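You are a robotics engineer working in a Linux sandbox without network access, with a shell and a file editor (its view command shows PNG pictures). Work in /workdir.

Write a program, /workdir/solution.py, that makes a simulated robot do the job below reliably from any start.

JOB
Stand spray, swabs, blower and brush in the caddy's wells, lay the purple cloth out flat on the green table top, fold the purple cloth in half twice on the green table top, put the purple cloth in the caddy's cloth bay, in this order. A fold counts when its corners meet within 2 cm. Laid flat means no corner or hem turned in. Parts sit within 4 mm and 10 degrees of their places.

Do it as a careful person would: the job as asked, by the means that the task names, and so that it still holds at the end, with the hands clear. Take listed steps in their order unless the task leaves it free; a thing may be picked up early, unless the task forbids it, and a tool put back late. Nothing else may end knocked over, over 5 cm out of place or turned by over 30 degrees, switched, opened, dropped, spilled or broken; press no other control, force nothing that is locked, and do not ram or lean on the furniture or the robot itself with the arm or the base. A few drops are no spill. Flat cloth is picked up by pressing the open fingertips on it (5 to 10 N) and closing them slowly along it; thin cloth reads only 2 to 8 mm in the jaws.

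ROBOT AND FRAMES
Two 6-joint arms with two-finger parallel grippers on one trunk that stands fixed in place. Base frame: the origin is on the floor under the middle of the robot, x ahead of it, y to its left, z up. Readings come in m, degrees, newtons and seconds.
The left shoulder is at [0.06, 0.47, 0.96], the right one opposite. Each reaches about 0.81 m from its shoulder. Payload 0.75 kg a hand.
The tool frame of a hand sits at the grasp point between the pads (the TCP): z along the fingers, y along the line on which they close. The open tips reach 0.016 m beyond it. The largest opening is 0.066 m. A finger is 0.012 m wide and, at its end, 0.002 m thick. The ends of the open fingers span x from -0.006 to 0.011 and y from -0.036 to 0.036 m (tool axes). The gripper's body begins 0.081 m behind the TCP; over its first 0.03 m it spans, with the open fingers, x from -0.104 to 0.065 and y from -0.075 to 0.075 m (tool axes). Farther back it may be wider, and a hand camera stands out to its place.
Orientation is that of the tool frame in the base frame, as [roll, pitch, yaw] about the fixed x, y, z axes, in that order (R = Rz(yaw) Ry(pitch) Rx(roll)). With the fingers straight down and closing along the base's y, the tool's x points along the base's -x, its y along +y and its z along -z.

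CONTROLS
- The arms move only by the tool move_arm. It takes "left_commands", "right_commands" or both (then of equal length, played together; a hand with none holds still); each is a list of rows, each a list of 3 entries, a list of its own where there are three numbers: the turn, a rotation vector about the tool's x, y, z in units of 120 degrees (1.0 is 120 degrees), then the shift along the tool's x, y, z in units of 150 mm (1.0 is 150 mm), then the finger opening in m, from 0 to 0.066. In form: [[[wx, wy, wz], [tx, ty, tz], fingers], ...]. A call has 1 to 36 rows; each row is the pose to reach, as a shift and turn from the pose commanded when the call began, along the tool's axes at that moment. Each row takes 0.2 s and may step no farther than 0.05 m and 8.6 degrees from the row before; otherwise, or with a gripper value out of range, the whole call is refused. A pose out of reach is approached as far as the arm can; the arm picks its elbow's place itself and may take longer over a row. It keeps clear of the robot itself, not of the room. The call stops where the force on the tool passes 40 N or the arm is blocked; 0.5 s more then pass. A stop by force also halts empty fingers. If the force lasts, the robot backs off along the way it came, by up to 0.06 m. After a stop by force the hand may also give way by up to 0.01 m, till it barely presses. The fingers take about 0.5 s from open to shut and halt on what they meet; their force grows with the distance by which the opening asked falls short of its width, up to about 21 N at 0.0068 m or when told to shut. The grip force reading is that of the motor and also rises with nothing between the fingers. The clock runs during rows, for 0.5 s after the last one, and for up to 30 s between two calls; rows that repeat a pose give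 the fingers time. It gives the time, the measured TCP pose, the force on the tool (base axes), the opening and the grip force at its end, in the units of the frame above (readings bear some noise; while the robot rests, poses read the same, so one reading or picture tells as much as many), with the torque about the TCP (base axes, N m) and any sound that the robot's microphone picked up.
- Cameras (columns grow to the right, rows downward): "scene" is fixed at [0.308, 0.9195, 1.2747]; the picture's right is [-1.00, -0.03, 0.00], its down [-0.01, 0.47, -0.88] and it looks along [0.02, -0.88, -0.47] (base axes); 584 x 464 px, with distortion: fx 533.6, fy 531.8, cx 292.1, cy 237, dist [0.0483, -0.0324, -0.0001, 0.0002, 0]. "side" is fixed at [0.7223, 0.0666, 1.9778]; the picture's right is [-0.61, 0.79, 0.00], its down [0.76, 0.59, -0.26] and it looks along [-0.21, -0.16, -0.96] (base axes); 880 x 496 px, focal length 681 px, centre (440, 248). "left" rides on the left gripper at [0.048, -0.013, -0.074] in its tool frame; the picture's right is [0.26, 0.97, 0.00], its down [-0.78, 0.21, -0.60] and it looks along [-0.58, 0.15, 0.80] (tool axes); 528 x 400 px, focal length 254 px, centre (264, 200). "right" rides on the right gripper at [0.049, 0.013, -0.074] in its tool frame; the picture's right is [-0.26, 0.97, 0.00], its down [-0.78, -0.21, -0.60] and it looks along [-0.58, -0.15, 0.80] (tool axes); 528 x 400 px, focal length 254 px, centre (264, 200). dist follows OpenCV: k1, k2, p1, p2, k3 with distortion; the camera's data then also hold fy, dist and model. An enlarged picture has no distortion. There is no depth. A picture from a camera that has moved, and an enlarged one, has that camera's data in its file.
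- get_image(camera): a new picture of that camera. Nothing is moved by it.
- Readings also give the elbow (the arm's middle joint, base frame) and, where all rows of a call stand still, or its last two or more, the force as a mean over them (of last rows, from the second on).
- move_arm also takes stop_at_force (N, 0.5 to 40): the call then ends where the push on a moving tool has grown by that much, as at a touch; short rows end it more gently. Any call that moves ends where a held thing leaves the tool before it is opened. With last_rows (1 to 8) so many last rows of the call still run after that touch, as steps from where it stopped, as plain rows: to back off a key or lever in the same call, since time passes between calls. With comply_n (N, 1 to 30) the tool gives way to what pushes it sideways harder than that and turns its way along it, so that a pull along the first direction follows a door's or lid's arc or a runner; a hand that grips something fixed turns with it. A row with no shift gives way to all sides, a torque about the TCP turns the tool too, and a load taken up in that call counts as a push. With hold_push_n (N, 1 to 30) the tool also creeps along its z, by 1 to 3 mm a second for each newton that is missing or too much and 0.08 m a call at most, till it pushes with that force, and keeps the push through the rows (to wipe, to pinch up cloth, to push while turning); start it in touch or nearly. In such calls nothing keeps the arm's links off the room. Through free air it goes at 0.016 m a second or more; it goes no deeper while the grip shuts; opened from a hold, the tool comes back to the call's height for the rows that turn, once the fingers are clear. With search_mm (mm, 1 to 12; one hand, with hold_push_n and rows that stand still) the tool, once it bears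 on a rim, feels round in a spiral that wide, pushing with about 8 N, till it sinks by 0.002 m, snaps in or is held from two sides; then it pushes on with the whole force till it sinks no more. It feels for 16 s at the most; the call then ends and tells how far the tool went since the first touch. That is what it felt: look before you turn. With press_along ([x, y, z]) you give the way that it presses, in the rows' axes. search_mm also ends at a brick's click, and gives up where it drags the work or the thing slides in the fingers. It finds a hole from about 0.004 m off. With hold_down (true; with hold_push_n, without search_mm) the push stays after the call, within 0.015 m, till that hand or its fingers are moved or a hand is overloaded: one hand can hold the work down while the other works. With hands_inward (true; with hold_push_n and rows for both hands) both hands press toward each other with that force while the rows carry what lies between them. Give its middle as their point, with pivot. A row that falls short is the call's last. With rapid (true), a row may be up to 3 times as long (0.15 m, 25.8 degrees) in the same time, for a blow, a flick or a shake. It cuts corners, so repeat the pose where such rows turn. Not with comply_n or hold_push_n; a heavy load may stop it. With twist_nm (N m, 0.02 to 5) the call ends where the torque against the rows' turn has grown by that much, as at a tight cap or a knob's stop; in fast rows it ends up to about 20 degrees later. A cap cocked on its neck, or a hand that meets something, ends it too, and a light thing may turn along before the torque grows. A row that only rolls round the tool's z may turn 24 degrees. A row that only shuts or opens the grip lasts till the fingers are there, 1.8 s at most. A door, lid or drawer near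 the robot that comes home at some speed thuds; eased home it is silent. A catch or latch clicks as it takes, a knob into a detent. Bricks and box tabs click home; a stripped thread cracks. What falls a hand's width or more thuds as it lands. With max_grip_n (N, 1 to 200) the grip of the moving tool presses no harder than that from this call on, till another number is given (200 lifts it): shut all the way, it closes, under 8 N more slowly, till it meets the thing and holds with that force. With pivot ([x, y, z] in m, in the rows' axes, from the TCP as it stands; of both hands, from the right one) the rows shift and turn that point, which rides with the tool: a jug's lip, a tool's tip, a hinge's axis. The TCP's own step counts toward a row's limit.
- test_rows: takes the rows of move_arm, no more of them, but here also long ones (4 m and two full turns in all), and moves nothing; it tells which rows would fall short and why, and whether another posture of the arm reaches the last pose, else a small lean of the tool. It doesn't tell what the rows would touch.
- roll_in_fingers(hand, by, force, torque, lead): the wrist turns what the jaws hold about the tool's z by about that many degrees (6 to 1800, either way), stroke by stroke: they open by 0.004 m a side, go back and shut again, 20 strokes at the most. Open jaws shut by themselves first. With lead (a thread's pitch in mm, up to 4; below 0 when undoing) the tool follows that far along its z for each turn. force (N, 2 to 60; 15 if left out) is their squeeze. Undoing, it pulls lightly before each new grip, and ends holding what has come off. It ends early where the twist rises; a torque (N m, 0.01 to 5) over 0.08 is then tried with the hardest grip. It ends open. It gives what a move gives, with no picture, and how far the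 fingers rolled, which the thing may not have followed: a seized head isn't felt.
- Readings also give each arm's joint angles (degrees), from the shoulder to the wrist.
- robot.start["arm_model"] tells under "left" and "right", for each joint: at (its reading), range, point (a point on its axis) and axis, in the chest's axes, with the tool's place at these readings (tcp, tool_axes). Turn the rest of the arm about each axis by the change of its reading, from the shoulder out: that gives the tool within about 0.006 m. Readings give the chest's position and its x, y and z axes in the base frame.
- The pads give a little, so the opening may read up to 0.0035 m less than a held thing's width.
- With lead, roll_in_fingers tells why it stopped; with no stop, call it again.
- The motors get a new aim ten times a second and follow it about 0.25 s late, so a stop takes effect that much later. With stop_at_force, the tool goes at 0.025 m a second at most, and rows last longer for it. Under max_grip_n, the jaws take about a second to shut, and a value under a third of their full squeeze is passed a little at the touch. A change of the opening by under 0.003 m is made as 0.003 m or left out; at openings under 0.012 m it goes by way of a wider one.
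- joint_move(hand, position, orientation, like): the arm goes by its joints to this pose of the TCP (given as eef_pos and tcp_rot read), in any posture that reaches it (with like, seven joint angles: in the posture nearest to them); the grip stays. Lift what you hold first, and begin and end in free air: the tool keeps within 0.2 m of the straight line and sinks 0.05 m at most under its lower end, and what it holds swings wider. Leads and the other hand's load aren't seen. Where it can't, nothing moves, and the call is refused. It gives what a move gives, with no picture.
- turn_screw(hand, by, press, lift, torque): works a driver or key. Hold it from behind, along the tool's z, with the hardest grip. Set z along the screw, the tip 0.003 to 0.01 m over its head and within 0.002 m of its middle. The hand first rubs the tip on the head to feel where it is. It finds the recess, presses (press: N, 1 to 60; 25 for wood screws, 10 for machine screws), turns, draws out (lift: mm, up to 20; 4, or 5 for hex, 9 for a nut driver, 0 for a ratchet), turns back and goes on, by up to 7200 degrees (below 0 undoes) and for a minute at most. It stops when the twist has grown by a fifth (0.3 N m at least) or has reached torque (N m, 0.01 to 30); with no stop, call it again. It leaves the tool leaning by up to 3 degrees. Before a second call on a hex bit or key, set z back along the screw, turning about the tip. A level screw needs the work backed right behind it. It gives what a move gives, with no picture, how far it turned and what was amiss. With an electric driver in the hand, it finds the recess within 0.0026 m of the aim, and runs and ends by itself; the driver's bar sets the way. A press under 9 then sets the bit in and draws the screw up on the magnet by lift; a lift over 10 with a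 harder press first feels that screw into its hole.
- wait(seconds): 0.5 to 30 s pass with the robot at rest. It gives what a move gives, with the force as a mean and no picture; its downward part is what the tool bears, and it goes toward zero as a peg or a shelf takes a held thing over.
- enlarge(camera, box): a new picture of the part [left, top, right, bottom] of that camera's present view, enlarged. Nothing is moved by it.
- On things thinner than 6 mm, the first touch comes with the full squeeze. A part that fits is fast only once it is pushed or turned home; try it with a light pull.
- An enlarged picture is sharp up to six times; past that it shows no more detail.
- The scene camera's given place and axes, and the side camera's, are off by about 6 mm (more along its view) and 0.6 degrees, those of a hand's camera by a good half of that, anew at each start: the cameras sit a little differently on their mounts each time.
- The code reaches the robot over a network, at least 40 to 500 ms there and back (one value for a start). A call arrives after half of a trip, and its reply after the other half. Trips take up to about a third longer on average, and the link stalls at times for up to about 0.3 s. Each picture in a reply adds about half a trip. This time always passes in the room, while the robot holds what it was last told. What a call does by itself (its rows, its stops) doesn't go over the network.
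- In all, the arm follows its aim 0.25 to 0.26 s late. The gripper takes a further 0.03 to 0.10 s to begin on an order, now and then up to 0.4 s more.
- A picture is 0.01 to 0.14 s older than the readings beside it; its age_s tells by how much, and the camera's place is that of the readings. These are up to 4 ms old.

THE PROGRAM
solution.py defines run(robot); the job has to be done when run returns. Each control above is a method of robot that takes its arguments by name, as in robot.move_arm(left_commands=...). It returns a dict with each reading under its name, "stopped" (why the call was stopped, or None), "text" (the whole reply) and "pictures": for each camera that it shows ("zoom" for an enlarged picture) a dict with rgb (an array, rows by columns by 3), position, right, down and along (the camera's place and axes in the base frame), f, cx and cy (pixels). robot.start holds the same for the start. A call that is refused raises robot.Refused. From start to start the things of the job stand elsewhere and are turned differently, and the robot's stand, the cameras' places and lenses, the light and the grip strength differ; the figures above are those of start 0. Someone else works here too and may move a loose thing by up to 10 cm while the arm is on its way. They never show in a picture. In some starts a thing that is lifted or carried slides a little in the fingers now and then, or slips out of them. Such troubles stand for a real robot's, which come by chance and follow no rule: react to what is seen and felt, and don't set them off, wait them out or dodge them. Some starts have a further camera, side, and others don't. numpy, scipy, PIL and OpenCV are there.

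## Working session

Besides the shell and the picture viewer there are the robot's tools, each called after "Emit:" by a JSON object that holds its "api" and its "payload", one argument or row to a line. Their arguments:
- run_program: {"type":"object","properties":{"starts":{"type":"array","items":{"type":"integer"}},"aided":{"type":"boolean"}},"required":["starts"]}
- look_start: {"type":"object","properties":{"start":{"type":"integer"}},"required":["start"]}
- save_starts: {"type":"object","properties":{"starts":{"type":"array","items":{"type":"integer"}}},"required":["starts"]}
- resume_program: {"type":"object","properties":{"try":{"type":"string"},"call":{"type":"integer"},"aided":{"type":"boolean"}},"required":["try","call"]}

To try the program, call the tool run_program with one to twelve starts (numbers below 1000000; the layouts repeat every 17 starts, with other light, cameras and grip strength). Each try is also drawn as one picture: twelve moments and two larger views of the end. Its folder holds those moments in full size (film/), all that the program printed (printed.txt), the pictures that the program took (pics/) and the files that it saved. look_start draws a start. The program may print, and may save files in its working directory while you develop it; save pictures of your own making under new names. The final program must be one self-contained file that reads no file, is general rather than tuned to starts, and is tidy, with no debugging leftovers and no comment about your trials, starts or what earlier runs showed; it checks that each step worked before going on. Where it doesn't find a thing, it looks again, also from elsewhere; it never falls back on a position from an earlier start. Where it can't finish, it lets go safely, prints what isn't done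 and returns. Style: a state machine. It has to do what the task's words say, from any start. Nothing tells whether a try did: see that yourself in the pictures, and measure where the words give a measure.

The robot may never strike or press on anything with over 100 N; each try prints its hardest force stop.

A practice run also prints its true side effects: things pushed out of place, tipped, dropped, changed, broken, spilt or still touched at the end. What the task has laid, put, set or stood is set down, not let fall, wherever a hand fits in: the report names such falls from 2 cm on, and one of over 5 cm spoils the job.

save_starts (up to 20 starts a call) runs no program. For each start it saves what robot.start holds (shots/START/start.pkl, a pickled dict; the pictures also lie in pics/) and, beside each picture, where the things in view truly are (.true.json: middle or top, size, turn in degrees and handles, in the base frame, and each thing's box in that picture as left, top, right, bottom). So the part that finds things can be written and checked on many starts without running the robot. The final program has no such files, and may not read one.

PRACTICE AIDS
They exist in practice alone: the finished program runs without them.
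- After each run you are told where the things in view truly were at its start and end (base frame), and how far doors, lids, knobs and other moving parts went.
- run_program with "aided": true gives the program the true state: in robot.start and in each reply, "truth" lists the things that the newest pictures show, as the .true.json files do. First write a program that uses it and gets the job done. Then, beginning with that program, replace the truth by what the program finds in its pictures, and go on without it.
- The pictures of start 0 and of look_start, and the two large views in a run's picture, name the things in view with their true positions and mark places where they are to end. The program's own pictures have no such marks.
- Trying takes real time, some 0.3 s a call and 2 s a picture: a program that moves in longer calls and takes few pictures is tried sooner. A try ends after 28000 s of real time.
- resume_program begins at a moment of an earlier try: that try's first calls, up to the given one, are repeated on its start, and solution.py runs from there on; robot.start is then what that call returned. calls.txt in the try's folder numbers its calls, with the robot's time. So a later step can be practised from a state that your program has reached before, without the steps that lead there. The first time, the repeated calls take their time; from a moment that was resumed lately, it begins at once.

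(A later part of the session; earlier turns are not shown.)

```bash
cd /workdir; cat src/g_spread.py
```

```text
# ------------------------------------------------------------------ laying the cloth out flat

class Spreader:
    """Opens the cloth: hangs it from two corners and draws it onto the table over the near edge."""

    def __init__(self, hands):
        self.hands, self.site, self.arms = hands, hands.site, hands.arms
        self.smoothed = []      # the corners that were smoothed since the cloth was laid: (place, what it lacked)
        self.tried = []         # the pairs of places at which the cloth could not be lifted
        self.shifts = 0         # how often it was slid since it was lifted

    @property
    def edge(self):
        return max(self.site.table.low[0], Site.STAND_X) + 0.007

    @property
    def brink(self):
        """The x at which the cloth hangs before it is drawn onto the table."""
        return max(self.edge - 0.06, Site.STAND_X + 0.022)

    @property
    def wall(self):
        """The y at which the caddy begins."""
        return self.site.caddy.pose.point(np.r_[Caddy.HALF, 0] * [[1, -1, 0], [-1, -1, 0]])[:, 1].min()

    @property
    def lane(self):
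        """The y along which the left hand draws the cloth, past the caddy."""
        return self.wall - 0.046

    def choose_pairs(self, cloth):
        """Pairs of corners for the left and the right hand, the likeliest ends of one hem first.

        Best, the cloth lies to the right of the way from one to the other: it is then laid with the same face up.
        Of a cloth that was laid before, the left hem is taken: what the hands spoilt then comes to hang free.
        """
        ways = (160, 55), (55, -55), (-160, -55), (125, -125), (90, -90)
        pairs = [(cloth.extreme(a, 0.03), cloth.extreme(b, 0.03)) for a, b in ways]
        if cloth.area < 0.3 * CLOTH_SIDE ** 2:
            left, right = cloth.extreme(80, 0.06), cloth.extreme(-110, 0.075)
            far = cloth.between(left, right)
            pairs = [(far, right), (left, far)][::1 if far.quality > 0.1 else -1] + [(left, right)] + pairs
        pairs = [(left, right) for left, right in pairs if 0.1 < norm(left.tip - right.tip) < 1.08 * CLOTH_SIDE]
        return sorted(pairs, key=lambda pair: sum(norm(pair[0].tip - a) + norm(pair[1].tip - b) < 0.04 for a, b in self.tried))

    def plan_pinches(self, left, right):
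        """For each hand a pose to take its corner in, and how it turns to bring the hem in line; or None.

        The jaws close along the hem, so that the hem stays straight between the hands.
        """
        line, choices = unit(right.tip - left.tip), []
        for hand, corner, aside in zip(HANDS, (left, right), (0.0, 0.24)):
            hem = max((side * hem for hem in corner.hems for side in (-1, 1)), key=lambda hem: hem @ line)
            way, arm, yaws = heading(hem if corner.quality > 0.3 else line), self.arms[hand], []
            by = wrap(-90 - way)
            for side, off in itertools.product((90, -90), (0, -15, 15, -30, 30)):
                first = wrap(way + side + off - arm.bearing(corner.tip))
                last = first + arm.bearing(corner.tip) + by - arm.bearing((self.edge + 0.2, self.lane - aside))
                if abs(first) < 158 and abs(last) < 150:
                    yaws.append(((off / 25) ** 2 + (first / 250) ** 2 + (last / 100) ** 2, way + side + off))
            choices.append([(cost, pose, by) for cost, pose in itertools.islice(self.hands.pinches(hand, corner, yaws), 16)])
            if not choices[-1]:
                return None
        pairs = sorted(itertools.product(*choices), key=lambda pair: pair[0][0] + pair[1][0])
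        return next(((a[1:], b[1:]) for a, b in pairs[:120] if self.hands.apart(a[1].shifted(0.04 * UP), b[1])), None)

    def shift_for(self, cloth, corners):
        """A slide and turn that keep the cloth on the free table and let the hands take two corners; or None."""
        steps, front = np.arange(-0.4, 0.4, 0.02), self.site.caddy.pose.p[0] - Caddy.HALF[0]
        moves = []
        for angle in (0, -15, 15, -30, 30):
            shifts = np.array(list(itertools.product(steps, steps, [angle])))
            points = cloth.moved(cloth.outline[::10], (0, 0, angle)) + shifts[:, None, :2]
            moves += list(shifts[(points[..., 0].min(1) > max(self.edge, Site.STAND_X + 0.03) + 0.006)
                                 & ((points - (front, self.wall)).min(2).max(1) < -0.015)])

        def moved(move):
            return [Corner(cloth.moved(corner.tip, move), direction(heading(corner.inward) + move[2]), corner.quality)
                    for corner in corners]

        def strain(move):
            reaches = [norm(corner.tip - arm.shoulder[:2]) for corner, arm in zip(moved(move), self.arms.values())]
            return (0.05 * norm(move[:2]) + (move[2] / 200) ** 2
                    + 10 * norm(np.maximum(np.subtract(reaches, (0.59, 0.66)), 0)) ** 2)

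        def works(move):
            return self.plan_pinches(*moved(move))

        first = next(filter(works, sorted(moves, key=strain)[:16]), None)
        if first is None:
            return None
        move = np.mean([move for move in moves if norm(move - first) < 0.03 and works(move)], axis=0)
        return move if norm(move) > 0.012 else None

    def shift(self, cloth, move):
        """Slides and turns the whole cloth, by a spot from which it trails along like that."""
        DEV.show("   shift", move)  # DEV
        self.shifts += 1
        way = unit(move[:2])
        ahead = 0.55 * ((cloth.outline - cloth.middle) @ way).max()
        aside = np.clip(0.14 * cloth.area * np.radians(move[2]) / max(norm(move[:2]), 0.01), -0.09, 0.09)
        spot = cloth.inside(cloth.middle + ahead * way + aside * direction(heading(way) - 90), 0.03)
        self.hands.drag(spot, cloth.moved(spot, move) - spot, move[2])

    def hang(self, corners, plan):
        """Lifts the cloth by two corners and stretches it. Returns the hands' axes and their distance."""
        hands = self.hands
        hands.make_way()
        for hand, corner, (pose, _) in zip(HANDS, corners, plan):
            hands.pinch(hand, pose, corner.inward)
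        a, b = (self.arms[hand].pose.tip[:2] for hand in HANDS)
        goal, by, way = np.array([self.edge + 0.1, self.lane - 0.02]), wrap(-90 - heading(b - a)), []
        for share, height in ((0.05, 0.1), (0.3, 0.2), (0.65, 0.29), (1, 0.34)):
            tip = at(a + share * (goal - a), TABLE_Z + height)
            line = at(direction(heading(b - a) + share * by), 0) * min(norm(b - a), 0.21)
            axes = [spin(share * own) @ steeper(pose.R, 45 - 25 * share) for pose, own in plan]
            way.append(hands.both_aloft((tip, tip + line), axes))
        hands.together(way)
        return axes, hands.stretch() - 0.004

    def lay(self, axes, span, overturned):
        """Draws the hanging cloth onto the table, away from the robot; the table's edge opens what is curled under."""
        hands, edge, brink = self.hands, self.edge, self.brink
        if brink < edge:
            way, far = [(brink, 0.34), (brink, 0.2), (brink, 0.06), (edge + 0.02, 0.04), (edge + 0.1, 0.03)], edge + 0.325
        else:
            way = [(brink + x, height) for x, height in ((0, 0.34), (0, 0.3), (0.05, 0.22), (0.13, 0.13), (0.22, 0.05))]
            far = brink + 0.315

        def places(x):
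            return [np.array([x, self.wall - 0.03 - hands.GAP - aside]) for aside in (0, span)]

        for x in np.arange(far, way[-1][0], -0.012):
            level = [hands.level_like(hand, [place, place + (0, 0.025 * side)], R)
                     for hand, place, R, side in zip(HANDS, places(x), axes, (1, -1))]
            if all(R is not None for R in level):
                end = [tip_pose(at(place, TABLE_Z + 0.012), R) for place, R in zip(places(x), level)]
                if hands.apart(*end):
                    break
        else:
            x, overturned = way[-1][0] + 0.04, True
            end = hands.both_aloft([at(place, TABLE_Z + 0.016) for place in places(x)], axes)
        DEV.snap("hang", "scene")  # DEV
        hands.together([hands.both_aloft([at(place, TABLE_Z + height) for place in places(mark)], axes)
                        for mark, height in way] + [[pose.shifted(0.012 * UP) for pose in end], end])
        DEV.snap("laid"); DEV.show("   laid", overturned, "short %.3f" % (far - x), "t", DEV.time)  # DEV
        hands.middle = np.mean(places(x - 0.1), 0)
        for hand, outward in () if overturned else (("right", direction(-90)), ("left", direction(90))):
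            hands.unpinch(hand, outward)
        DEV.snap("unpinched")  # DEV
        hands.release("right")
        self.draw_on(places(x - 0.008), np.array([far - x, 0]))

    def draw_on(self, places, rest):
        """Takes the left hand off the hem between two places; if it was too short, the right draws the cloth on."""
        hands, pose = self.hands, None
        for share in (0.5, 0.65, 0.8, 1) if norm(rest) > 0.01 else ():
            place = places[0] + share * (places[1] - places[0])
            poses = (tip_pose(at(place, TABLE_Z), R) for yaw in (0, 15, 30, 50)
                     for R in hands.levels("right", [place, place + rest], yaw))
            pose = next((pose for pose in poses if all(hands.apart(self.arms["left"].pose.shifted(a * UP), pose.shifted(b * UP))
                                                       for a, b in ((0, 0), (0, 0.1), (0.06, 0)))), None)
            if pose:
                hands.touch("right", pose, hands.GAP, 3)
                break
        hands.release("left")
        if pose:
            hands.slide("right", rest)
            hands.middle = hands.middle + rest

    def open_out(self, cloth):
        """One step toward an open cloth: slides it within reach, or hangs and lays it."""
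        over = self.edge + 0.004 - cloth.outline[:, 0].min()
        if over > 0 and self.shifts < 5:
            hangs = np.ptp(cloth.outline[cloth.outline[:, 0] < self.edge + 0.004, 1])
            self.shift(cloth, np.array([min(over + 0.03 + 0.3 * hangs, 0.12), 0, 0]))
            return
        pairs = self.choose_pairs(cloth)
        for may_shift in self.shifts < 3, self.shifts < 6:
            for left, right in pairs:
                plan = self.plan_pinches(left, right)
                DEV.show("   pair", DEV.which(self.site, left), DEV.which(self.site, right), plan is not None)  # DEV
                if plan:
                    self.tried.append((left.tip, right.tip))
                    self.shifts = 0
                    overturned = (cloth.middle - left.tip) @ direction(heading(right.tip - left.tip) + 90) > 0
                    axes, span = self.hang((left, right), plan)
                    if span > CLOTH_SIDE - 0.025:   # these are opposite corners: it would only be laid doubled
                        self.put_down()
                    else:
                        self.lay(axes, span, overturned)
                    self.tried, self.smoothed = [], []
                    return
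                by = self.shift_for(cloth, (left, right)) if may_shift else None
                if by is not None:
                    self.shift(cloth, by)
                    return
        self.shifts = 0
        self.shift(cloth, at(np.array([self.edge + 0.17, self.lane - 0.15]) - cloth.middle, -20))

    def rough_corners(self, sheet):
        """The corners that are turned in, and that smoothing has not yet failed to help."""
        rough = []
        for k, tip in enumerate(sheet.corners if sheet.open else []):
            before = [lack for way, lack in self.smoothed if way @ unit(tip - sheet.middle) > 0.8]
            helped = not before or len(before) < 3 and sheet.lacks[k] < before[-1] - 0.004
            if helped and sheet.lacks[k] > Sheet.ROUND:
                rough.append(k)
        return rough

    def smooth(self, cloth, sheet):
        """Sweeps the rough corners outward, from behind where their tips lie if they are turned in."""
        done, corners = False, self.rough_corners(sheet)
        for k in corners:
            out, first = unit(sheet.corners[k] - sheet.middle), max(2 * sheet.lacks[k] + 0.018, 0.045)
            if self.hands.smooth(sheet.corners[k] - first * out, out):
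                DEV.show("   smoothed", k, "%.3f" % first)  # DEV
                if first > 0.062:
                    self.hands.smooth(sheet.corners[k] - 0.048 * out, out)
                self.smoothed.append((out, sheet.lacks[k]))
                done = True
        if not done and sheet.outline[:, 1].max() > self.wall - 0.09:
            self.shift(cloth, np.array([0, self.wall - 0.11 - sheet.outline[:, 1].max(), 0]))
        elif not done:
            self.smoothed += [(unit(sheet.corners[k] - sheet.middle), 0.0) for k in corners]

    def put_down(self):
        """Lets go of the cloth, wherever the hands are; a hand that holds it aloft first lays it on the table."""
        hands = self.hands
        aloft = [hand for hand, arm in self.arms.items()
                 if hands.holds(hand) and (arm.pose.tip[2] > TABLE_Z + 0.06 or arm.pose.tip[0] < self.edge + 0.08)]
        for hand, arm in self.arms.items():
            arm.aim = arm.read
            if hand not in aloft[-1:] and (arm.opening < 0.02 or arm.pose.tip[2] < TABLE_Z + 0.1):
                hands.release(hand)
        if hands.span() < 0.3:
            hands.part()
        for hand in aloft[-1:]:
            pose, y = self.arms[hand].pose, self.lane - (0.05 if hand == "left" else 0.15)
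            self.site.use(hand)
            way = ((pose.tip, 0.34), ((self.edge + 0.06, y), 0.34), ((self.edge + 0.16, y), 0.12), ((self.edge + 0.22, y), 0.025))
            self.site.move(hand, *[hands.aloft(hand, at(place, TABLE_Z + height), steeper(pose.R, 10)) for place, height in way])
            hands.release(hand)
            hands.middle = np.array([self.edge + 0.15, y])
```

```bash
cd /workdir; cat src/e_clothsight.py
```

```text
# ------------------------------------------------------------------ seeing the cloth

CLOTH_Z = TABLE_Z + 0.002
CLOTH_SIDE = 0.31


def purpleness(view):
    """Near 1 on the cloth, 0 off it, passing through one half at its edge."""
    r, g, b, _ = shares(view.rgb * (view.balance / view.balance.mean()), 0.6)
    near = ndimage.binary_dilation(ndimage.binary_opening((b - g > 0.05) & (r - g > 0.015)), iterations=4)
    return np.clip(0.5 + ((r + b) / 2 - g - 0.01) / 0.08, 0, 1) * near


class Corner:
    """A point of the cloth's outline that sticks out."""

    def __init__(self, tip, inward, quality):
        self.tip, self.inward, self.quality = tip, inward, quality

    @property
    def hems(self):
        return [direction(heading(self.inward) + side) for side in (-45, 45)]


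class Footprint:
    """Where the cloth lies: the part of a level plane that no view shows bare."""

    def __init__(self, views, middle, half, cell=0.001, z=CLOTH_Z):
        self.views, self.cell, self.origin, self.z = views, cell, np.asarray(middle)[:2] - half, z
        steps = np.arange(int(2 * half / cell)) * cell
        grid = np.stack(np.broadcast_arrays(self.origin[0] + steps[None], self.origin[1] + steps[:, None], z), -1)
        self.layers = np.array([view.sample(purpleness(view), grid) for view in views])
        self.seen = np.array([view.sample(~view.hidden, grid) > 0.99 for view in views])
        self.pictures = [view.sample(view.rgb, grid) for view in views]
        self.known = self.seen.any(0)
        level = np.where(self.seen, self.layers, 1).min(0) * self.known
        labels, count = ndimage.label(ndimage.binary_closing(level > 0.5, iterations=2))
        sizes = np.bincount(labels.ravel())[1:]
        self.mask = ndimage.binary_fill_holes(labels == 1 + sizes.argmax()) if count else labels > 0
        self.area = self.mask.sum() * cell ** 2
        self.found = self.area > 3e-4
        if self.found:
            contour = max(cv2.findContours(np.uint8(self.mask), cv2.RETR_EXTERNAL, cv2.CHAIN_APPROX_NONE)[0], key=len)
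            self.outline = self.evenly(self.origin + contour[:, 0] * cell)
            self.middle = self.origin + np.array(ndimage.center_of_mass(self.mask))[::-1] * cell

    def registered_views(self):
        """The views, each shifted by the few millimetres that make it agree with the others on a flat outline."""
        widths, seen = self.margins
        shared = seen.all(0)
        if shared.mean() < 0.5:
            return self.views
        views = []
        for view, own in zip(self.views, widths[:, shared] - widths[:, shared].mean(0)):
            shift = least_squares(lambda d: self.normals[shared] @ d - own, [0, 0], loss="cauchy", f_scale=0.001).x
            views.append(view.placed(view.pose.shifted(at(-np.clip(shift, -0.005, 0.005), 0))))
        return views

    @staticmethod
    def evenly(points):
        """The closed line again, counter-clockwise, with a point every millimetre."""
        points = ndimage.gaussian_filter1d(points, 1.0, axis=0, mode="wrap")
        if cv2.contourArea(np.float32(points), True) < 0:
            points = points[::-1]
        points = np.r_[points, points[:1]]
        length = np.r_[0, np.cumsum(np.linalg.norm(np.diff(points, axis=0), axis=1))]
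        marks = np.arange(0, length[-1], 0.001)
        return np.c_[np.interp(marks, length, points[:, 0]), np.interp(marks, length, points[:, 1])]

    def read(self, image, points):
        cells = (np.asarray(points, float) - self.origin) / self.cell
        return ndimage.map_coordinates(np.asarray(image, np.float32), [cells[..., 1], cells[..., 0]], order=1)

    @property
    def unseen(self):
        """The points of the outline beyond which nothing was seen."""
        return self.outline[self.read(ndimage.binary_erosion(self.known, iterations=3), self.outline) < 0.5]

    def normals(self):
        along = np.roll(self.outline, -5, 0) - np.roll(self.outline, 5, 0)
        return np.c_[along[:, 1], -along[:, 0]] / np.maximum(np.linalg.norm(along, axis=1, keepdims=True), 1e-9)

    def rim(self, by):
        """Points, a centimetre apart, that lie so far outside the outline."""
        return self.outline[::10] + by * self.normals[::10]

    def margins(self):
        """For each view and each point of the outline: how far out the cloth shows, and whether that was seen."""
        strips = self.outline[:, None] + np.arange(-0.003, 0.015, 0.001)[:, None] * self.normals[:, None]
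        return (np.array([self.read(layer, strips).sum(1) * 0.001 for layer in self.layers]),
                np.array([self.read(seen, strips).min(1) > 0.5 for seen in self.seen]))

    def blur(self):
        """For each point of the outline, how far the views disagree on it. They agree only at the table's level."""
        widths, seen = self.margins
        spread = np.where(seen, widths, 0).max(0) - np.where(seen, widths, 1).min(0)
        return ndimage.median_filter(np.maximum(spread, 0), 9, mode="wrap")

    def inside(self, point, depth):
        """The place nearest to a point that lies so deep within the outline, or as deep as any."""
        depths = ndimage.distance_transform_edt(self.mask) * self.cell
        places = self.origin + np.argwhere(depths >= min(depth, 0.8 * depths.max()))[:, ::-1] * self.cell
        return places[np.linalg.norm(places - point, axis=1).argmin()]

    def moved(self, points, move):
        """Where points of the cloth get to when it is slid and turned by (x, y, degrees)."""
        return self.middle + move[:2] + (points - self.middle) @ spin(move[2])[:2, :2].T

    def index(self, point):
        return int(np.linalg.norm(self.outline - point, axis=1).argmin())

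    def extreme(self, facing, within=0.02):
        """The point that sticks out farthest toward a heading, or a likely true corner near it."""
        i = int((self.outline @ direction(facing)).argmax())
        tip = self.outline[i]
        near = [corner for corner in self.corners if norm(corner.tip - tip) < (within if corner.quality > 0.1 else 0.02)]
        blunt = Corner(tip, unit(self.outline.take([i - 30, i + 30], 0, mode="wrap").mean(0) - tip), 0.0)
        return max(near, key=lambda corner: corner.quality - 5 * norm(corner.tip - tip), default=blunt)

    def between(self, a, b):
        """The likeliest true corner to the left of the way from one corner to another."""
        aside = heading(b.tip - a.tip) + 90
        likely = (corner for corner in self.corners
                  if corner.quality > 0.1 and (corner.tip - a.tip) @ direction(aside) > 0.03 and norm(corner.tip - b.tip) > 0.1)
        return next(likely, None) or self.extreme(aside)

    def corners(self, leg=22):
        """The points that stick out, the likeliest true corner first."""
        line, count = self.outline, len(self.outline)
        before, after = line - np.roll(line, 12, 0), np.roll(line, -12, 0) - line
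        bend = np.arctan2(before[:, 0] * after[:, 1] - before[:, 1] * after[:, 0], (before * after).sum(1))
        peaks = np.nonzero((bend > 0.7) & (bend == ndimage.maximum_filter1d(bend, 21, mode="wrap")))[0]
        corners = []
        for i in peaks:
            sides, crooked = [], 0.0
            for sign in (-1, 1):
                points = line[(i + sign * np.arange(4, leg + 1)) % count]
                way = np.linalg.svd(points - points.mean(0))[2][0]
                way *= np.sign(way @ (points[-1] - points[0]))
                crooked = max(crooked, np.std((points - points.mean(0)) @ [way[1], -way[0]]))
                sides.append((points.mean(0), way))
            (p, a), (q, b) = sides
            angle = np.degrees(np.arccos(np.clip(a @ b, -1, 1)))
            if not 30 < angle < 140:
                continue
            tip = p + a * np.linalg.solve(np.c_[a, -b], q - p)[0]
            blunt = max(np.linalg.norm(line - tip, axis=1).min() - 0.002, 0)
            faults = [(angle - 90) / 12, blunt / 0.002, crooked / 0.0012,
                      self.raised(tip, a, b) / 0.004, self.uneven(tip, a, b) / 0.08]
            corners.append(Corner(tip, unit(a + b), np.exp(-0.5 * norm(faults) ** 2)))
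        return sorted(corners, key=lambda c: -c.quality)

    def raised(self, tip, a, b):
        """How much the views disagree about a corner's two edges: they agree only at the table's level."""
        worst = 0.0
        for along, other in ((a, b), (b, a)):
            out = -unit(other - along * (other @ along))
            strip = tip + np.arange(0.002, 0.02, 0.002)[:, None, None] * along + np.arange(-0.003, 0.015, 0.001)[:, None] * out
            widths = [self.read(layer, strip).sum(1).mean() * 0.001
                      for layer, seen in zip(self.layers, self.seen) if self.read(seen, strip).min() > 0.5]
            if widths:
                worst = max(worst, np.ptp(widths))
        return worst

    def uneven(self, tip, a, b):
        """How much the shade varies within a corner; a single flat layer is evenly lit."""
        u, v = np.meshgrid(*[np.arange(0.004, 0.024, 0.001)] * 2)
        patch = tip + u[..., None] * a + v[..., None] * b
        shades = [self.read(cv2.GaussianBlur(picture[..., 1], (0, 0), 1.0), patch)
                  for picture, seen in zip(self.pictures, self.seen) if self.read(seen, patch).min() > 0.5]
        return float(np.median([s.std() / (s.mean() + 5) for s in shades])) if shades else 0.1


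class Sheet:
    """The four-sided shape of cloth that lies open or folded. Its corners run counter-clockwise."""

    ROUND = 0.008       # how much a corner may lack without being turned in
    # after one fold and after two: the range of the shorter sides, of the longer ones, and what a corner may lack
    FOLDED = {1: ((0.14, 0.163), (0.27, 0.324), 0.011), 2: ((0.12, 0.164), (0.12, 0.164), 0.009)}

    def __init__(self, cloth):
        angle = cv2.minAreaRect(np.float32(cloth.outline))[2]
        lines = [self.hem(cloth, angle + 90 * k) for k in range(4)]
        self.corners = np.array([np.linalg.solve([a[0], b[0]], [a[1], b[1]]) for a, b in zip(lines[-1:] + lines, lines)])
        self.sides = np.linalg.norm(np.roll(self.corners, -1, 0) - self.corners, axis=1)
        self.area, self.fill = cloth.area, cloth.area / cv2.contourArea(np.float32(self.corners))
        self.outline, self.normals = cloth.outline, cloth.normals
        # how much is missing at each corner
        self.lacks = np.array([((cloth.outline - tip) @ unit(self.middle - tip)).min() for tip in self.corners])
        self.raised = np.array([np.sort(cloth.blur.take(cloth.index(tip) + np.arange(-25, 26), mode="wrap"))[-18] for tip in self.corners])  # DEV

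    @staticmethod
    def hem(cloth, facing):
        """The straight side that faces about this way: its outward normal, and its offset along that."""
        points = cloth.outline[cloth.normals @ direction(facing) > 0.8]
        if len(points) < 20:
            return direction(facing), (cloth.outline @ direction(facing)).max()
        normals = direction(facing + np.arange(-12, 12.1, 0.5)).T
        offsets = normals @ points.T
        marks = offsets.max(1)[:, None] - np.arange(0, 0.03, 0.001)
        beyond = offsets[:, None] - marks[..., None]
        support = np.exp(-0.5 * (beyond / 0.002) ** 2).sum(2) - (beyond > 0.005).sum(2)
        i, j = np.unravel_index(support.argmax(), support.shape)
        return normals[i], marks[i, j] + np.mean(beyond[i, j][abs(beyond[i, j]) < 0.004])

    @property
    def middle(self):
        return self.corners.mean(0)

    @property
    def open(self):
        """Whether it is spread to about its full size, though corners may be turned in."""
        return self.sides.min() > 0.9 * CLOTH_SIDE and self.fill > 0.92 and self.lacks.max() < 0.055

    def flat(self, slack):
        return (self.sides.min() > 0.95 * CLOTH_SIDE - slack and self.area ** 0.5 > CLOTH_SIDE - 0.004 - slack / 2
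                and self.lacks.max() < self.ROUND + slack)

    def folded(self, times, slack):
        """Whether it has the size of the cloth folded in half so often; layers that don't meet make it larger."""
        *ranges, lack = self.FOLDED[times]
        pairs = sorted((self.sides[::2], self.sides[1::2]), key=sum)
        return (self.fill > 0.9 and self.lacks.max() < lack + slack
                and all(low - slack < pair.min() and pair.max() < high + slack for pair, (low, high) in zip(pairs, ranges)))

    def side_facing(self, way):
        """The number of the side that faces most this way. Side k runs from corner k to the next."""
        return int(np.argmax([unit(self.on_side(k) - self.middle) @ way for k in range(4)]))

    def on_side(self, k, share=0.5):
        return self.corners[k % 4] + share * (self.corners[(k + 1) % 4] - self.corners[k % 4])

    def moved_onto(self, cloth, by, edge):
        """The same shape after a slide of about `by`, fitted to as much of it as lies beyond the table's edge."""
        def placed(x, points):
            return self.middle + by + x[:2] + (points - self.middle) @ spin(x[2] * 200)[:2, :2].T

        keep = np.nonzero(self.outline[:, 0] + by[0] > edge + 0.03)[0][::4]
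        depth = (ndimage.distance_transform_edt(cloth.mask) - ndimage.distance_transform_edt(~cloth.mask)) * cloth.cell
        x = np.zeros(3)
        for scale in (0.01, 0.002):
            x = least_squares(lambda x: cloth.read(depth, placed(x, self.outline[keep])), x, loss="cauchy",
                              f_scale=scale, diff_step=None, jac="3-point", x_scale=0.01).x
        other = copy.copy(self)
        other.corners, other.outline = placed(x, self.corners), placed(x, self.outline)
        other.misfit = np.percentile(abs(cloth.read(depth, other.outline[keep])), 85)
        return other
```

```bash
cd /workdir; cat src/d_stock.py
```

```text
# ------------------------------------------------------------------ standing the things in their wells

class Stocker:
    """Finds the four things, picks them up and seats them."""

    GRIP_Z, BACK_OFF = 0.046, 0.1
    SLANTS = ((15, 0.34), (25, 0.36), (0, 0.34), (35, 0.42), (-15, 0.34))
    PAD = np.array([0.002, 0.0, 0.0])

    def __init__(self, site):
        self.site, self.rig, self.arms, self.things = site, site.rig, site.arms, site.things
        self.seated = []
        self.hand = self.held = None    # the hand that holds a thing, and the thing in that hand's frame
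        self.looks = 0                  # how many pictures agree on how it is held

    # ---- looking

    def glance(self, target, asides=(0,)):
        """A slanting picture of a place on the table, by a hand that can get one; else None."""
        target = at(target, TABLE_Z + 0.03)
        for hand in [self.hand] if self.hand else HANDS if target[1] > -0.15 else HANDS[::-1]:
            for aside, (lean, distance) in itertools.product(asides, self.SLANTS):
                pose = self.site.viewpoint(hand, target, self.arms[hand].bearing(target) + aside, lean, distance)
                if pose.p[0] > 0.15 and self.site.allows(hand, pose):
                    self.site.use(hand)
                    self.site.travel(hand, pose, opening=None if self.hand else OPEN)
                    self.site.views.append(self.site.look(hand))
                    return self.site.views[-1]
        return None

    def notice(self, view):
        """Takes note of the loose things that stand in a picture. Returns their names."""
        names = []
        for name in SHAPES:
            if name not in self.seated:
                known = self.things.get(name)
                thing = Evidence(name, [view]).standing(self.site.table, known and known.foot)
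                if thing and (known is None or known.tilt < 1):
                    self.things[name] = thing
                    names.append(name)
        DEV.view("notice", view, caddy=self.site.caddy.place); DEV.things(self.site, names)  # DEV
        return names

    def lookouts(self):
        """Places to look at: first along the near edge, where most can be seen, then all over the table."""
        low, high = self.site.table.low, self.site.table.high
        ys = np.arange(high[1] - 0.1, low[1], -0.17)
        return ([(low[0] + 0.1, y) for y in ys[:4]] + [(low[0] + 0.28, y) for y in ys]
                + [(low[0] + 0.1, y) for y in ys[4:]] + [(low[0] + 0.04, y - 0.08) for y in ys[:4]])

    def take_stock(self):
        for place in self.lookouts():
            view = self.glance(place)
            if view:
                self.notice(view)
            if len(self.things) == len(SHAPES):
                return

    def seek(self, name, near=None):
        """Looks for a thing until it is found, standing or lying."""
        places = self.lookouts()
        if near is not None:
            places = [near[:2]] + sorted(places, key=lambda place: norm(near[:2] - place))
        self.things.pop(name, None)
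        for place in places:
            view = self.glance(place)
            if view is None:
                continue
            self.notice(view)
            guesses = list(filter(None, (self.things.pop(name, None), Evidence(name, [view]).lying(self.site.table))))
            if guesses:
                # from one side alone, a standing thing can look like a lying one
                view = self.glance(guesses[0].along(0.04), (60, -60, 40, -40, 20, -20, 0)) or view
                found = (list(filter(None, map(Evidence(name, [view]).again, guesses)))
                         or [guess for guess in guesses if guess.fit > 2 * Thing.SURE])
                DEV.view("seek", view, caddy=self.site.caddy.place); DEV.show("   seek", [(round(t.fit, 2), round(t.tilt)) for t in guesses], [(round(t.fit, 2), round(t.tilt)) for t in found])  # DEV
                if found:
                    self.things[name] = max(found, key=lambda thing: thing.fit + 0.15 * (thing.tilt < 1))
                    return self.things[name]
        raise Trouble(f"the {name} was not found")

    def look_for_stray(self, name):
        """Counts a seated thing as loose again if it shows anywhere but in its well."""
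        seated = self.things[name]
        self.seated.remove(name)
        with contextlib.suppress(Trouble):
            if norm((self.seek(name, seated.foot).foot - seated.foot)[:2]) > 0.02:
                return
        self.seated.append(name)
        self.things[name] = seated

    def feel_and_see(self):
        """Looks at the held thing. Returns it as it is now, and the picture."""
        if self.arms[self.hand].width < 0.003:
            raise Trouble(f"the {self.held.name} is not in the hand")
        view = self.site.look(self.hand)
        hidden, view.hidden = view.hidden, np.zeros_like(view.hidden)
        found = Evidence(self.held.name, [view]).held(view.hand, self.held.moved(view.hand))
        if found.fit > 0.5 * Thing.SURE:
            now, ends = found.moved(view.hand.inverse()), np.array([0.0, 0.08])
            slid = np.linalg.norm(now.along(ends) - self.held.along(ends), axis=1).max() > 0.004
            self.looks = 1 if slid else self.looks + 1
            self.held = self.held.blended(now, 1 / min(self.looks, 4))
        thing = self.held.moved(view.hand)
        DEV.view("held", view, caddy=self.site.caddy.place, thing=(found.name, found.foot, found.axis))  # DEV
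        DEV.show("   held", round(found.fit, 2), self.looks, (self.held.along(self.GRIP_Z) * 1e3).round(1), self.held.axis.round(3), view.width)  # DEV
        view.hidden = hidden | ndimage.binary_dilation(thing.mask(view), iterations=2)
        return thing, view

    def follow_caddy(self, view, guess=None):
        """Notes how the caddy has shifted, and the seated things with it. Returns whether it was seen."""
        view = copy.copy(view)
        for name in self.things:
            view.hidden = view.hidden | ndimage.binary_dilation(self.things[name].mask(view), iterations=3)
        caddy = (guess or self.site.caddy).refit(view, [name for name in SHAPES if name not in self.seated])
        if caddy:
            self.site.caddy = caddy
            for name in self.seated:
                self.things[name] = Thing(name, caddy.well(name, Caddy.FLOOR_Z))
        return caddy is not None

    def find_caddy_again(self):
        was = self.site.caddy.pose.p
        for offset in ((0, 0.03), (-0.06, -0.06), (0, 0.12), (0.06, -0.1)):
            view = self.glance(was[:2] + offset)
            caddy = view and Caddy.search([view])
            if caddy and self.follow_caddy(view, caddy) and self.follow_caddy(view):
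                DEV.show("   caddy again", self.site.caddy.place)  # DEV
                return
        raise Trouble("the caddy is not to be seen")

    def check_caddy(self):
        view = self.glance(self.site.caddy.pose.p)
        if not (view and self.follow_caddy(view)):
            self.find_caddy_again()

    # ---- planning

    def room(self, pose, opening, but=None):
        skin = pose.point(hand_skin(opening))
        return min(self.site.room(skin, but), skin[:, 2].min() - TABLE_Z + 0.005)

    def backed_off(self, pose, by=BACK_OFF):
        return pose.shifted(-by * pose.R[:, 2])

    def within_reach(self, hand, pose):
        return self.site.allows(hand, pose.shifted(-0.008 * UP), pose.shifted(0.07 * UP), self.backed_off(pose))

    def upright_at(self, hand, held, foot):
        """The best pose in which the hand has the held thing upright at `foot`, or None."""
        opening, bearing, options = 2 * held.shape.r.max() + 0.01, self.arms[hand].bearing(foot), []
        for yaw in np.arange(-165, 166, 15):
            R = spin(bearing + yaw) @ swing(FINGERS_DOWN @ held.axis, UP) @ FINGERS_DOWN
            pose = Pose(foot - R @ held.foot, R)
            room = min(self.room(self.backed_off(pose, by).shifted(0.004 * UP), opening, held.name)
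                       for by in (0, 0.03, 0.06))
            if room > 0.003:
                options.append(((yaw / 45) ** 2 + (max(0.014 - room, 0) / 0.004) ** 2, pose))
        options.sort(key=lambda option: option[0])
        return next((pose for _, pose in options if self.within_reach(hand, pose)), None)

    def grasps(self, hand, thing):
        """The grasps of a thing that the hand has room and reach for, the best first."""
        point, options = thing.along(self.GRIP_Z), []
        bearing = self.arms[hand].bearing(point)
        if thing.tilt < 45:
            ways = [(((lean - 10) / 20) ** 2 + (yaw / 60) ** 2, hand_axes(bearing + yaw, lean))
                    for lean in (0, 10, 20, 30, 38) for yaw in np.arange(-105, 106, 15)]
        else:
            foot = heading(-thing.axis)
            ways = [(((lean - 40) / 6) ** 2 + (wrap(yaw - bearing) / 90) ** 2, hand_axes(yaw, lean, foot))
                    for lean in (46, 40, 34, 28, 15, 0, -15, -30) for yaw in (foot, foot + 180)]
        for cost, R in ways:
            pose = Pose(point - R @ self.PAD, R)
            too_low = TABLE_Z + 0.005 - pose.point(hand_skin(OPEN))[:, 2].min()
            pose = self.backed_off(pose, max(too_low, 0) / -R[2, 2])
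            room = min(self.room(self.backed_off(pose, by), OPEN, thing.name) for by in (0, 0.03, 0.06, 0.1))
            if room > 0.006 and too_low < 0.014:
                options.append((cost + (max(0.025 - room, 0) / 0.008) ** 2, pose))
        options.sort(key=lambda option: option[0])
        return (pose for _, pose in options if self.within_reach(hand, pose))

    def free_spots(self, name, near):
        """Bare places on the table that the left hand reaches with ease, the nearest first."""
        table, ring = self.site.table, np.r_[[[0, 0]], 0.045 * direction(np.arange(0, 360, 30)).T]
        xs, ys = (np.arange(low + 0.06, high - 0.06, 0.025) for low, high in zip(table.low, table.high))
        spots = np.array([(x, y) for x in xs for y in ys
                          if 0.3 < norm(self.arms["left"].shoulder[:2] - (x, y)) < 0.585])
        around = np.concatenate([spots[:, None] + ring, np.full((len(spots), len(ring), 1), TABLE_Z)], 2)
        bare = np.max([view.sample(is_green(view.rgb) & ~view.hidden, around) for view in self.site.views], 0) > 0.5
        rooms = {i: self.site.room(at(spots[i], TABLE_Z + 0.02)[None], name) for i in np.nonzero(bare.all(1))[0]}
        order = sorted(rooms, key=lambda i: norm(spots[i] - near[:2]) + 6 * max(0.1 - rooms[i], 0))
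        return [at(spots[i], TABLE_Z) for i in order if rooms[i] > 0.045]

    def fit_to_seat(self, hand, held):
        """The pose in which the thing, held like this, is in its well; None if it cannot be put in so."""
        if hand == "left" and -held.axis[2] > np.cos(np.radians(27)) and abs(held.along(self.GRIP_Z)[0]) < 0.024:
            return self.upright_at(hand, held, self.site.caddy.well(held.name, Caddy.FLOOR_Z))
        return None

    def fit_to_stand(self, hand, held, near):
        """The pose in which the thing, held like this, stands on a free spot; None if there is none."""
        if -held.axis[2] > np.cos(np.radians(64)):
            spots = [spot for spot in self.free_spots(held.name, near) if norm(spot - self.arms[hand].shoulder) < 0.78]
            return next(filter(None, (self.upright_at(hand, held, spot) for spot in spots[:24:2])), None)
        return None

    def fit_to_lay(self, hand, held, near):
        """The pose in which the thing lies on a free spot, its foot away from the left shoulder; or None."""
        level = swing(FINGERS_DOWN @ held.axis, at(FINGERS_DOWN @ held.axis, 0)) @ FINGERS_DOWN
        for spot in self.free_spots(held.name, near)[:24]:
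            R = spin(self.arms["left"].bearing(spot) - heading(-level @ held.axis)) @ level
            pose = Pose(spot + UP * held.shape.radii[6] - R @ held.along(self.GRIP_Z), R)
            if self.site.room(pose.point(held.skin()), held.name) > 0.03 and self.within_reach(hand, pose):
                return pose
        return None

    def plan_pick(self, thing):
        """A hand and a grasp: to seat the thing at once, else to stand it nearer, else to lay it better."""
        purposes = (self.fit_to_seat,
                    lambda hand, held: self.fit_to_stand(hand, held, thing.foot),
                    lambda hand, held: thing.tilt > 45 and self.fit_to_lay(hand, held, thing.foot))
        for purpose in purposes:
            for hand in HANDS:
                tried = set()
                for grasp in self.grasps(hand, thing):
                    held = thing.moved(grasp.inverse())
                    if round(held.axis[0], 1) not in tried and purpose(hand, held):
                        return hand, grasp
                    tried.add(round(held.axis[0], 1))
        raise Trouble(f"no hand can take the {thing.name}")

    # ---- handling

    def pick(self, hand, name, grasp):
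        """Takes a thing with the planned grasp. Returns False if it has meanwhile gone from there."""
        site, arm, thing = self.site, self.arms[hand], self.things[name]
        site.use(hand)
        site.travel(hand, self.backed_off(grasp), opening=OPEN)
        view = site.look(hand)
        self.notice(view)
        found = Evidence(name, [view]).again(thing)
        if found is None:
            return False
        grasp = grasp.shifted(at(found.along(self.GRIP_Z) - thing.along(self.GRIP_Z), 0))
        if min(self.room(self.backed_off(grasp, by), OPEN, name) for by in (0, 0.03, 0.06)) < 0.002:
            return False
        grip = grasp.local(found.along(self.GRIP_Z))
        arm.aim = arm.read
        site.move(hand, self.backed_off(grasp, 0.085), grasp, step=0.025)
        for corrections_left in (2, 1, 0):
            view = site.look(hand)
            found = Evidence(name, [view]).again(found)
            DEV.view("around", view, caddy=self.site.caddy.place); DEV.show("   around", found and (round(found.fit, 2), (view.hand.local(found.along(self.GRIP_Z)) * 1e3).round(1)))  # DEV
            if found is None:
                site.move(hand, self.backed_off(grasp), step=0.025)
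                return False
            miss = found.along(self.GRIP_Z) - view.hand.point(grip)
            if norm(miss) < 0.003 or not corrections_left:
                break
            aim = self.rig.aimed(hand).shifted(miss)
            site.move(hand, self.backed_off(aim, 0.025), aim, step=0.025)
        self.rig.set_fingers({hand: 0.0}, rows=3)
        held = found.moved(arm.pose.inverse())
        self.hand, self.held, self.looks = hand, Thing(name, held.foot * [1, 0, 1], held.axis * [1, 0, 1]), 1
        del self.things[name]
        self.feel_and_see()
        self.lift(0.025)
        return True

    def lift(self, height):
        """Raises the held thing until all of it is this high over the table, even if it slides meanwhile."""
        for _ in range(3):
            here = self.rig.aimed(self.hand)
            short = TABLE_Z + height - self.arms[self.hand].pose.point(self.held.skin())[:, 2].min()
            if short < 0.008:
                return
            self.site.move(self.hand, self.arms[self.hand].drawn_in(here.shifted(UP * short)), step=0.02)
            self.feel_and_see()

    def carry(self, goal):
        """Brings the hand over a pose, with its load no higher than it has to be."""
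        hand, arm = self.hand, self.arms[self.hand]
        skin = np.r_[hand_skin(arm.width), self.held.skin()]

        def raised(pose, height):
            lowest = pose.point(self.held.skin())[:, 2].min()
            return arm.drawn_in(pose.shifted(UP * (TABLE_Z + height - lowest)))

        for height in (0.03, 0.06, 0.09, 0.14):
            ends = raised(self.rig.aimed(hand), height), raised(goal, height)
            swept = [arm.between(*ends, share).point(skin) for share in np.linspace(0, 1, 25)]
            if min(min(self.site.room(points), points[:, 2].min() - TABLE_Z) for points in swept) > 0.02:
                break
        self.lift(height)
        self.site.move(hand, raised(goal, height), step=0.03)

    def aim_at(self, thing, foot):
        """Brings the held thing upright to `foot`; the last bit is always the same way down, against play."""
        upright = swing(thing.axis, UP) if thing.tilt > 1.5 else np.eye(3)
        here = self.rig.aimed(self.hand)
        pose = Pose(foot - upright @ thing.foot, upright) @ here
        way = [pose.shifted(by) for by in (0.02 * UP + 0.004 * pose.R[:, 1], 0.016 * UP, 0 * UP)]
        if thing.foot[2] < foot[2] + 0.004:
            way.insert(0, here.shifted(0.012 * UP))
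        self.site.move(self.hand, *way, step=0.012)

    def press_down(self, depth):
        """Lets the hand sink by so much, or until it bears on something. Returns how far it sank."""
        arm = self.arms[self.hand]
        top = arm.pose.p[2]
        for _ in range(4):
            was = arm.pose.p[2]
            self.rig.send({self.hand: [(arm.aim, 0.0)] * 14}, hold_push_n=3, press_along=(-UP @ arm.aim.R).tolist())
            if top - arm.pose.p[2] > depth or was - arm.pose.p[2] < 0.006:
                break
        return top - arm.pose.p[2]

    def seat(self):
        """Lowers the held thing into its well, watching both. Returns False if it has to be brought anew."""
        name, unseen, misses, aims = self.held.name, 0, 0, 0
        while misses < 5:
            thing, view = self.feel_and_see()
            unseen = 0 if self.follow_caddy(view) else unseen + 1
            well = self.site.caddy.well(name)
            aim = well + (0, 1.5, -1.5, 3, -3)[misses] * 0.001 * unit(at(well - view.pose.p, 0))
            miss, height = norm((thing.foot - aim)[:2]), thing.foot[2] - well[2]
            DEV.show("   seat", unseen, ((thing.foot - well) * 1e3).round(1), round(thing.tilt, 1), DEV.offset(name))  # DEV
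            if unseen > 1 or thing.tilt > 12 or aims > 12:
                self.site.move(self.hand, self.rig.aimed(self.hand).shifted(0.04 * UP), step=0.02)
                if unseen:
                    self.find_caddy_again()
                return False
            if height < 0.009 and thing.tilt < 3 and miss < 0.0008 + 0.00015 * aims:
                sank = self.press_down(height + 0.016)
                DEV.show("   pressed", round(sank * 1e3, 1), round((height - sank) * 1e3, 1), DEV.offset(name))  # DEV
                if height - sank < -0.011:
                    return True
                misses, aims = misses + 1, 0
                self.site.move(self.hand, self.rig.aimed(self.hand).shifted((0.025 + sank) * UP), step=0.012)
            else:
                self.aim_at(thing, aim + 0.004 * UP)
                aims += 1
        return False

    def set_down(self, goal):
        """Puts the held thing on the table, the hand at about this pose."""
        self.carry(goal)
        standing = abs((goal.R @ self.held.axis)[2]) > 0.8
        foot = goal.point(self.held.foot)
        for _ in range(3 if standing else 0):
            thing, _ = self.feel_and_see()
            if thing.tilt < 3 and thing.foot[2] < TABLE_Z + 0.012:
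                break
            self.aim_at(thing, foot + 0.006 * UP)
        self.press_down(0.1)
        self.let_go()

    def let_go(self):
        hand, arm = self.hand, self.arms[self.hand]
        thing = self.held.moved(arm.pose)
        self.rig.set_fingers({hand: 2 * thing.shape.r.max() + 0.012}, rows=3)
        self.hand = self.held = None
        self.things[thing.name] = thing
        self.site.move(hand, arm.drawn_in(self.backed_off(self.rig.aimed(hand), 0.115)), step=0.025)
        self.rig.set_fingers({hand: OPEN})
        arm.aim = arm.read

    def is_seated(self, name, view):
        """Whether the picture shows the thing upright on the floor of its well."""
        self.follow_caddy(view)
        floor = self.site.caddy.well(name, Caddy.FLOOR_Z)
        thing = Evidence(name, [view]).upright([floor[:2]], floor[2])
        DEV.view("seated", view, caddy=self.site.caddy.place); DEV.show("   seated?", round(thing.fit, 2), ((thing.along(0.06) - floor - 0.06 * UP) * 1e3).round(1), round(thing.tilt, 1), DEV.offset(name))  # DEV
        return thing.fit > 0.75 * Thing.SURE and norm((thing.foot - floor)[:2]) < 0.006
```

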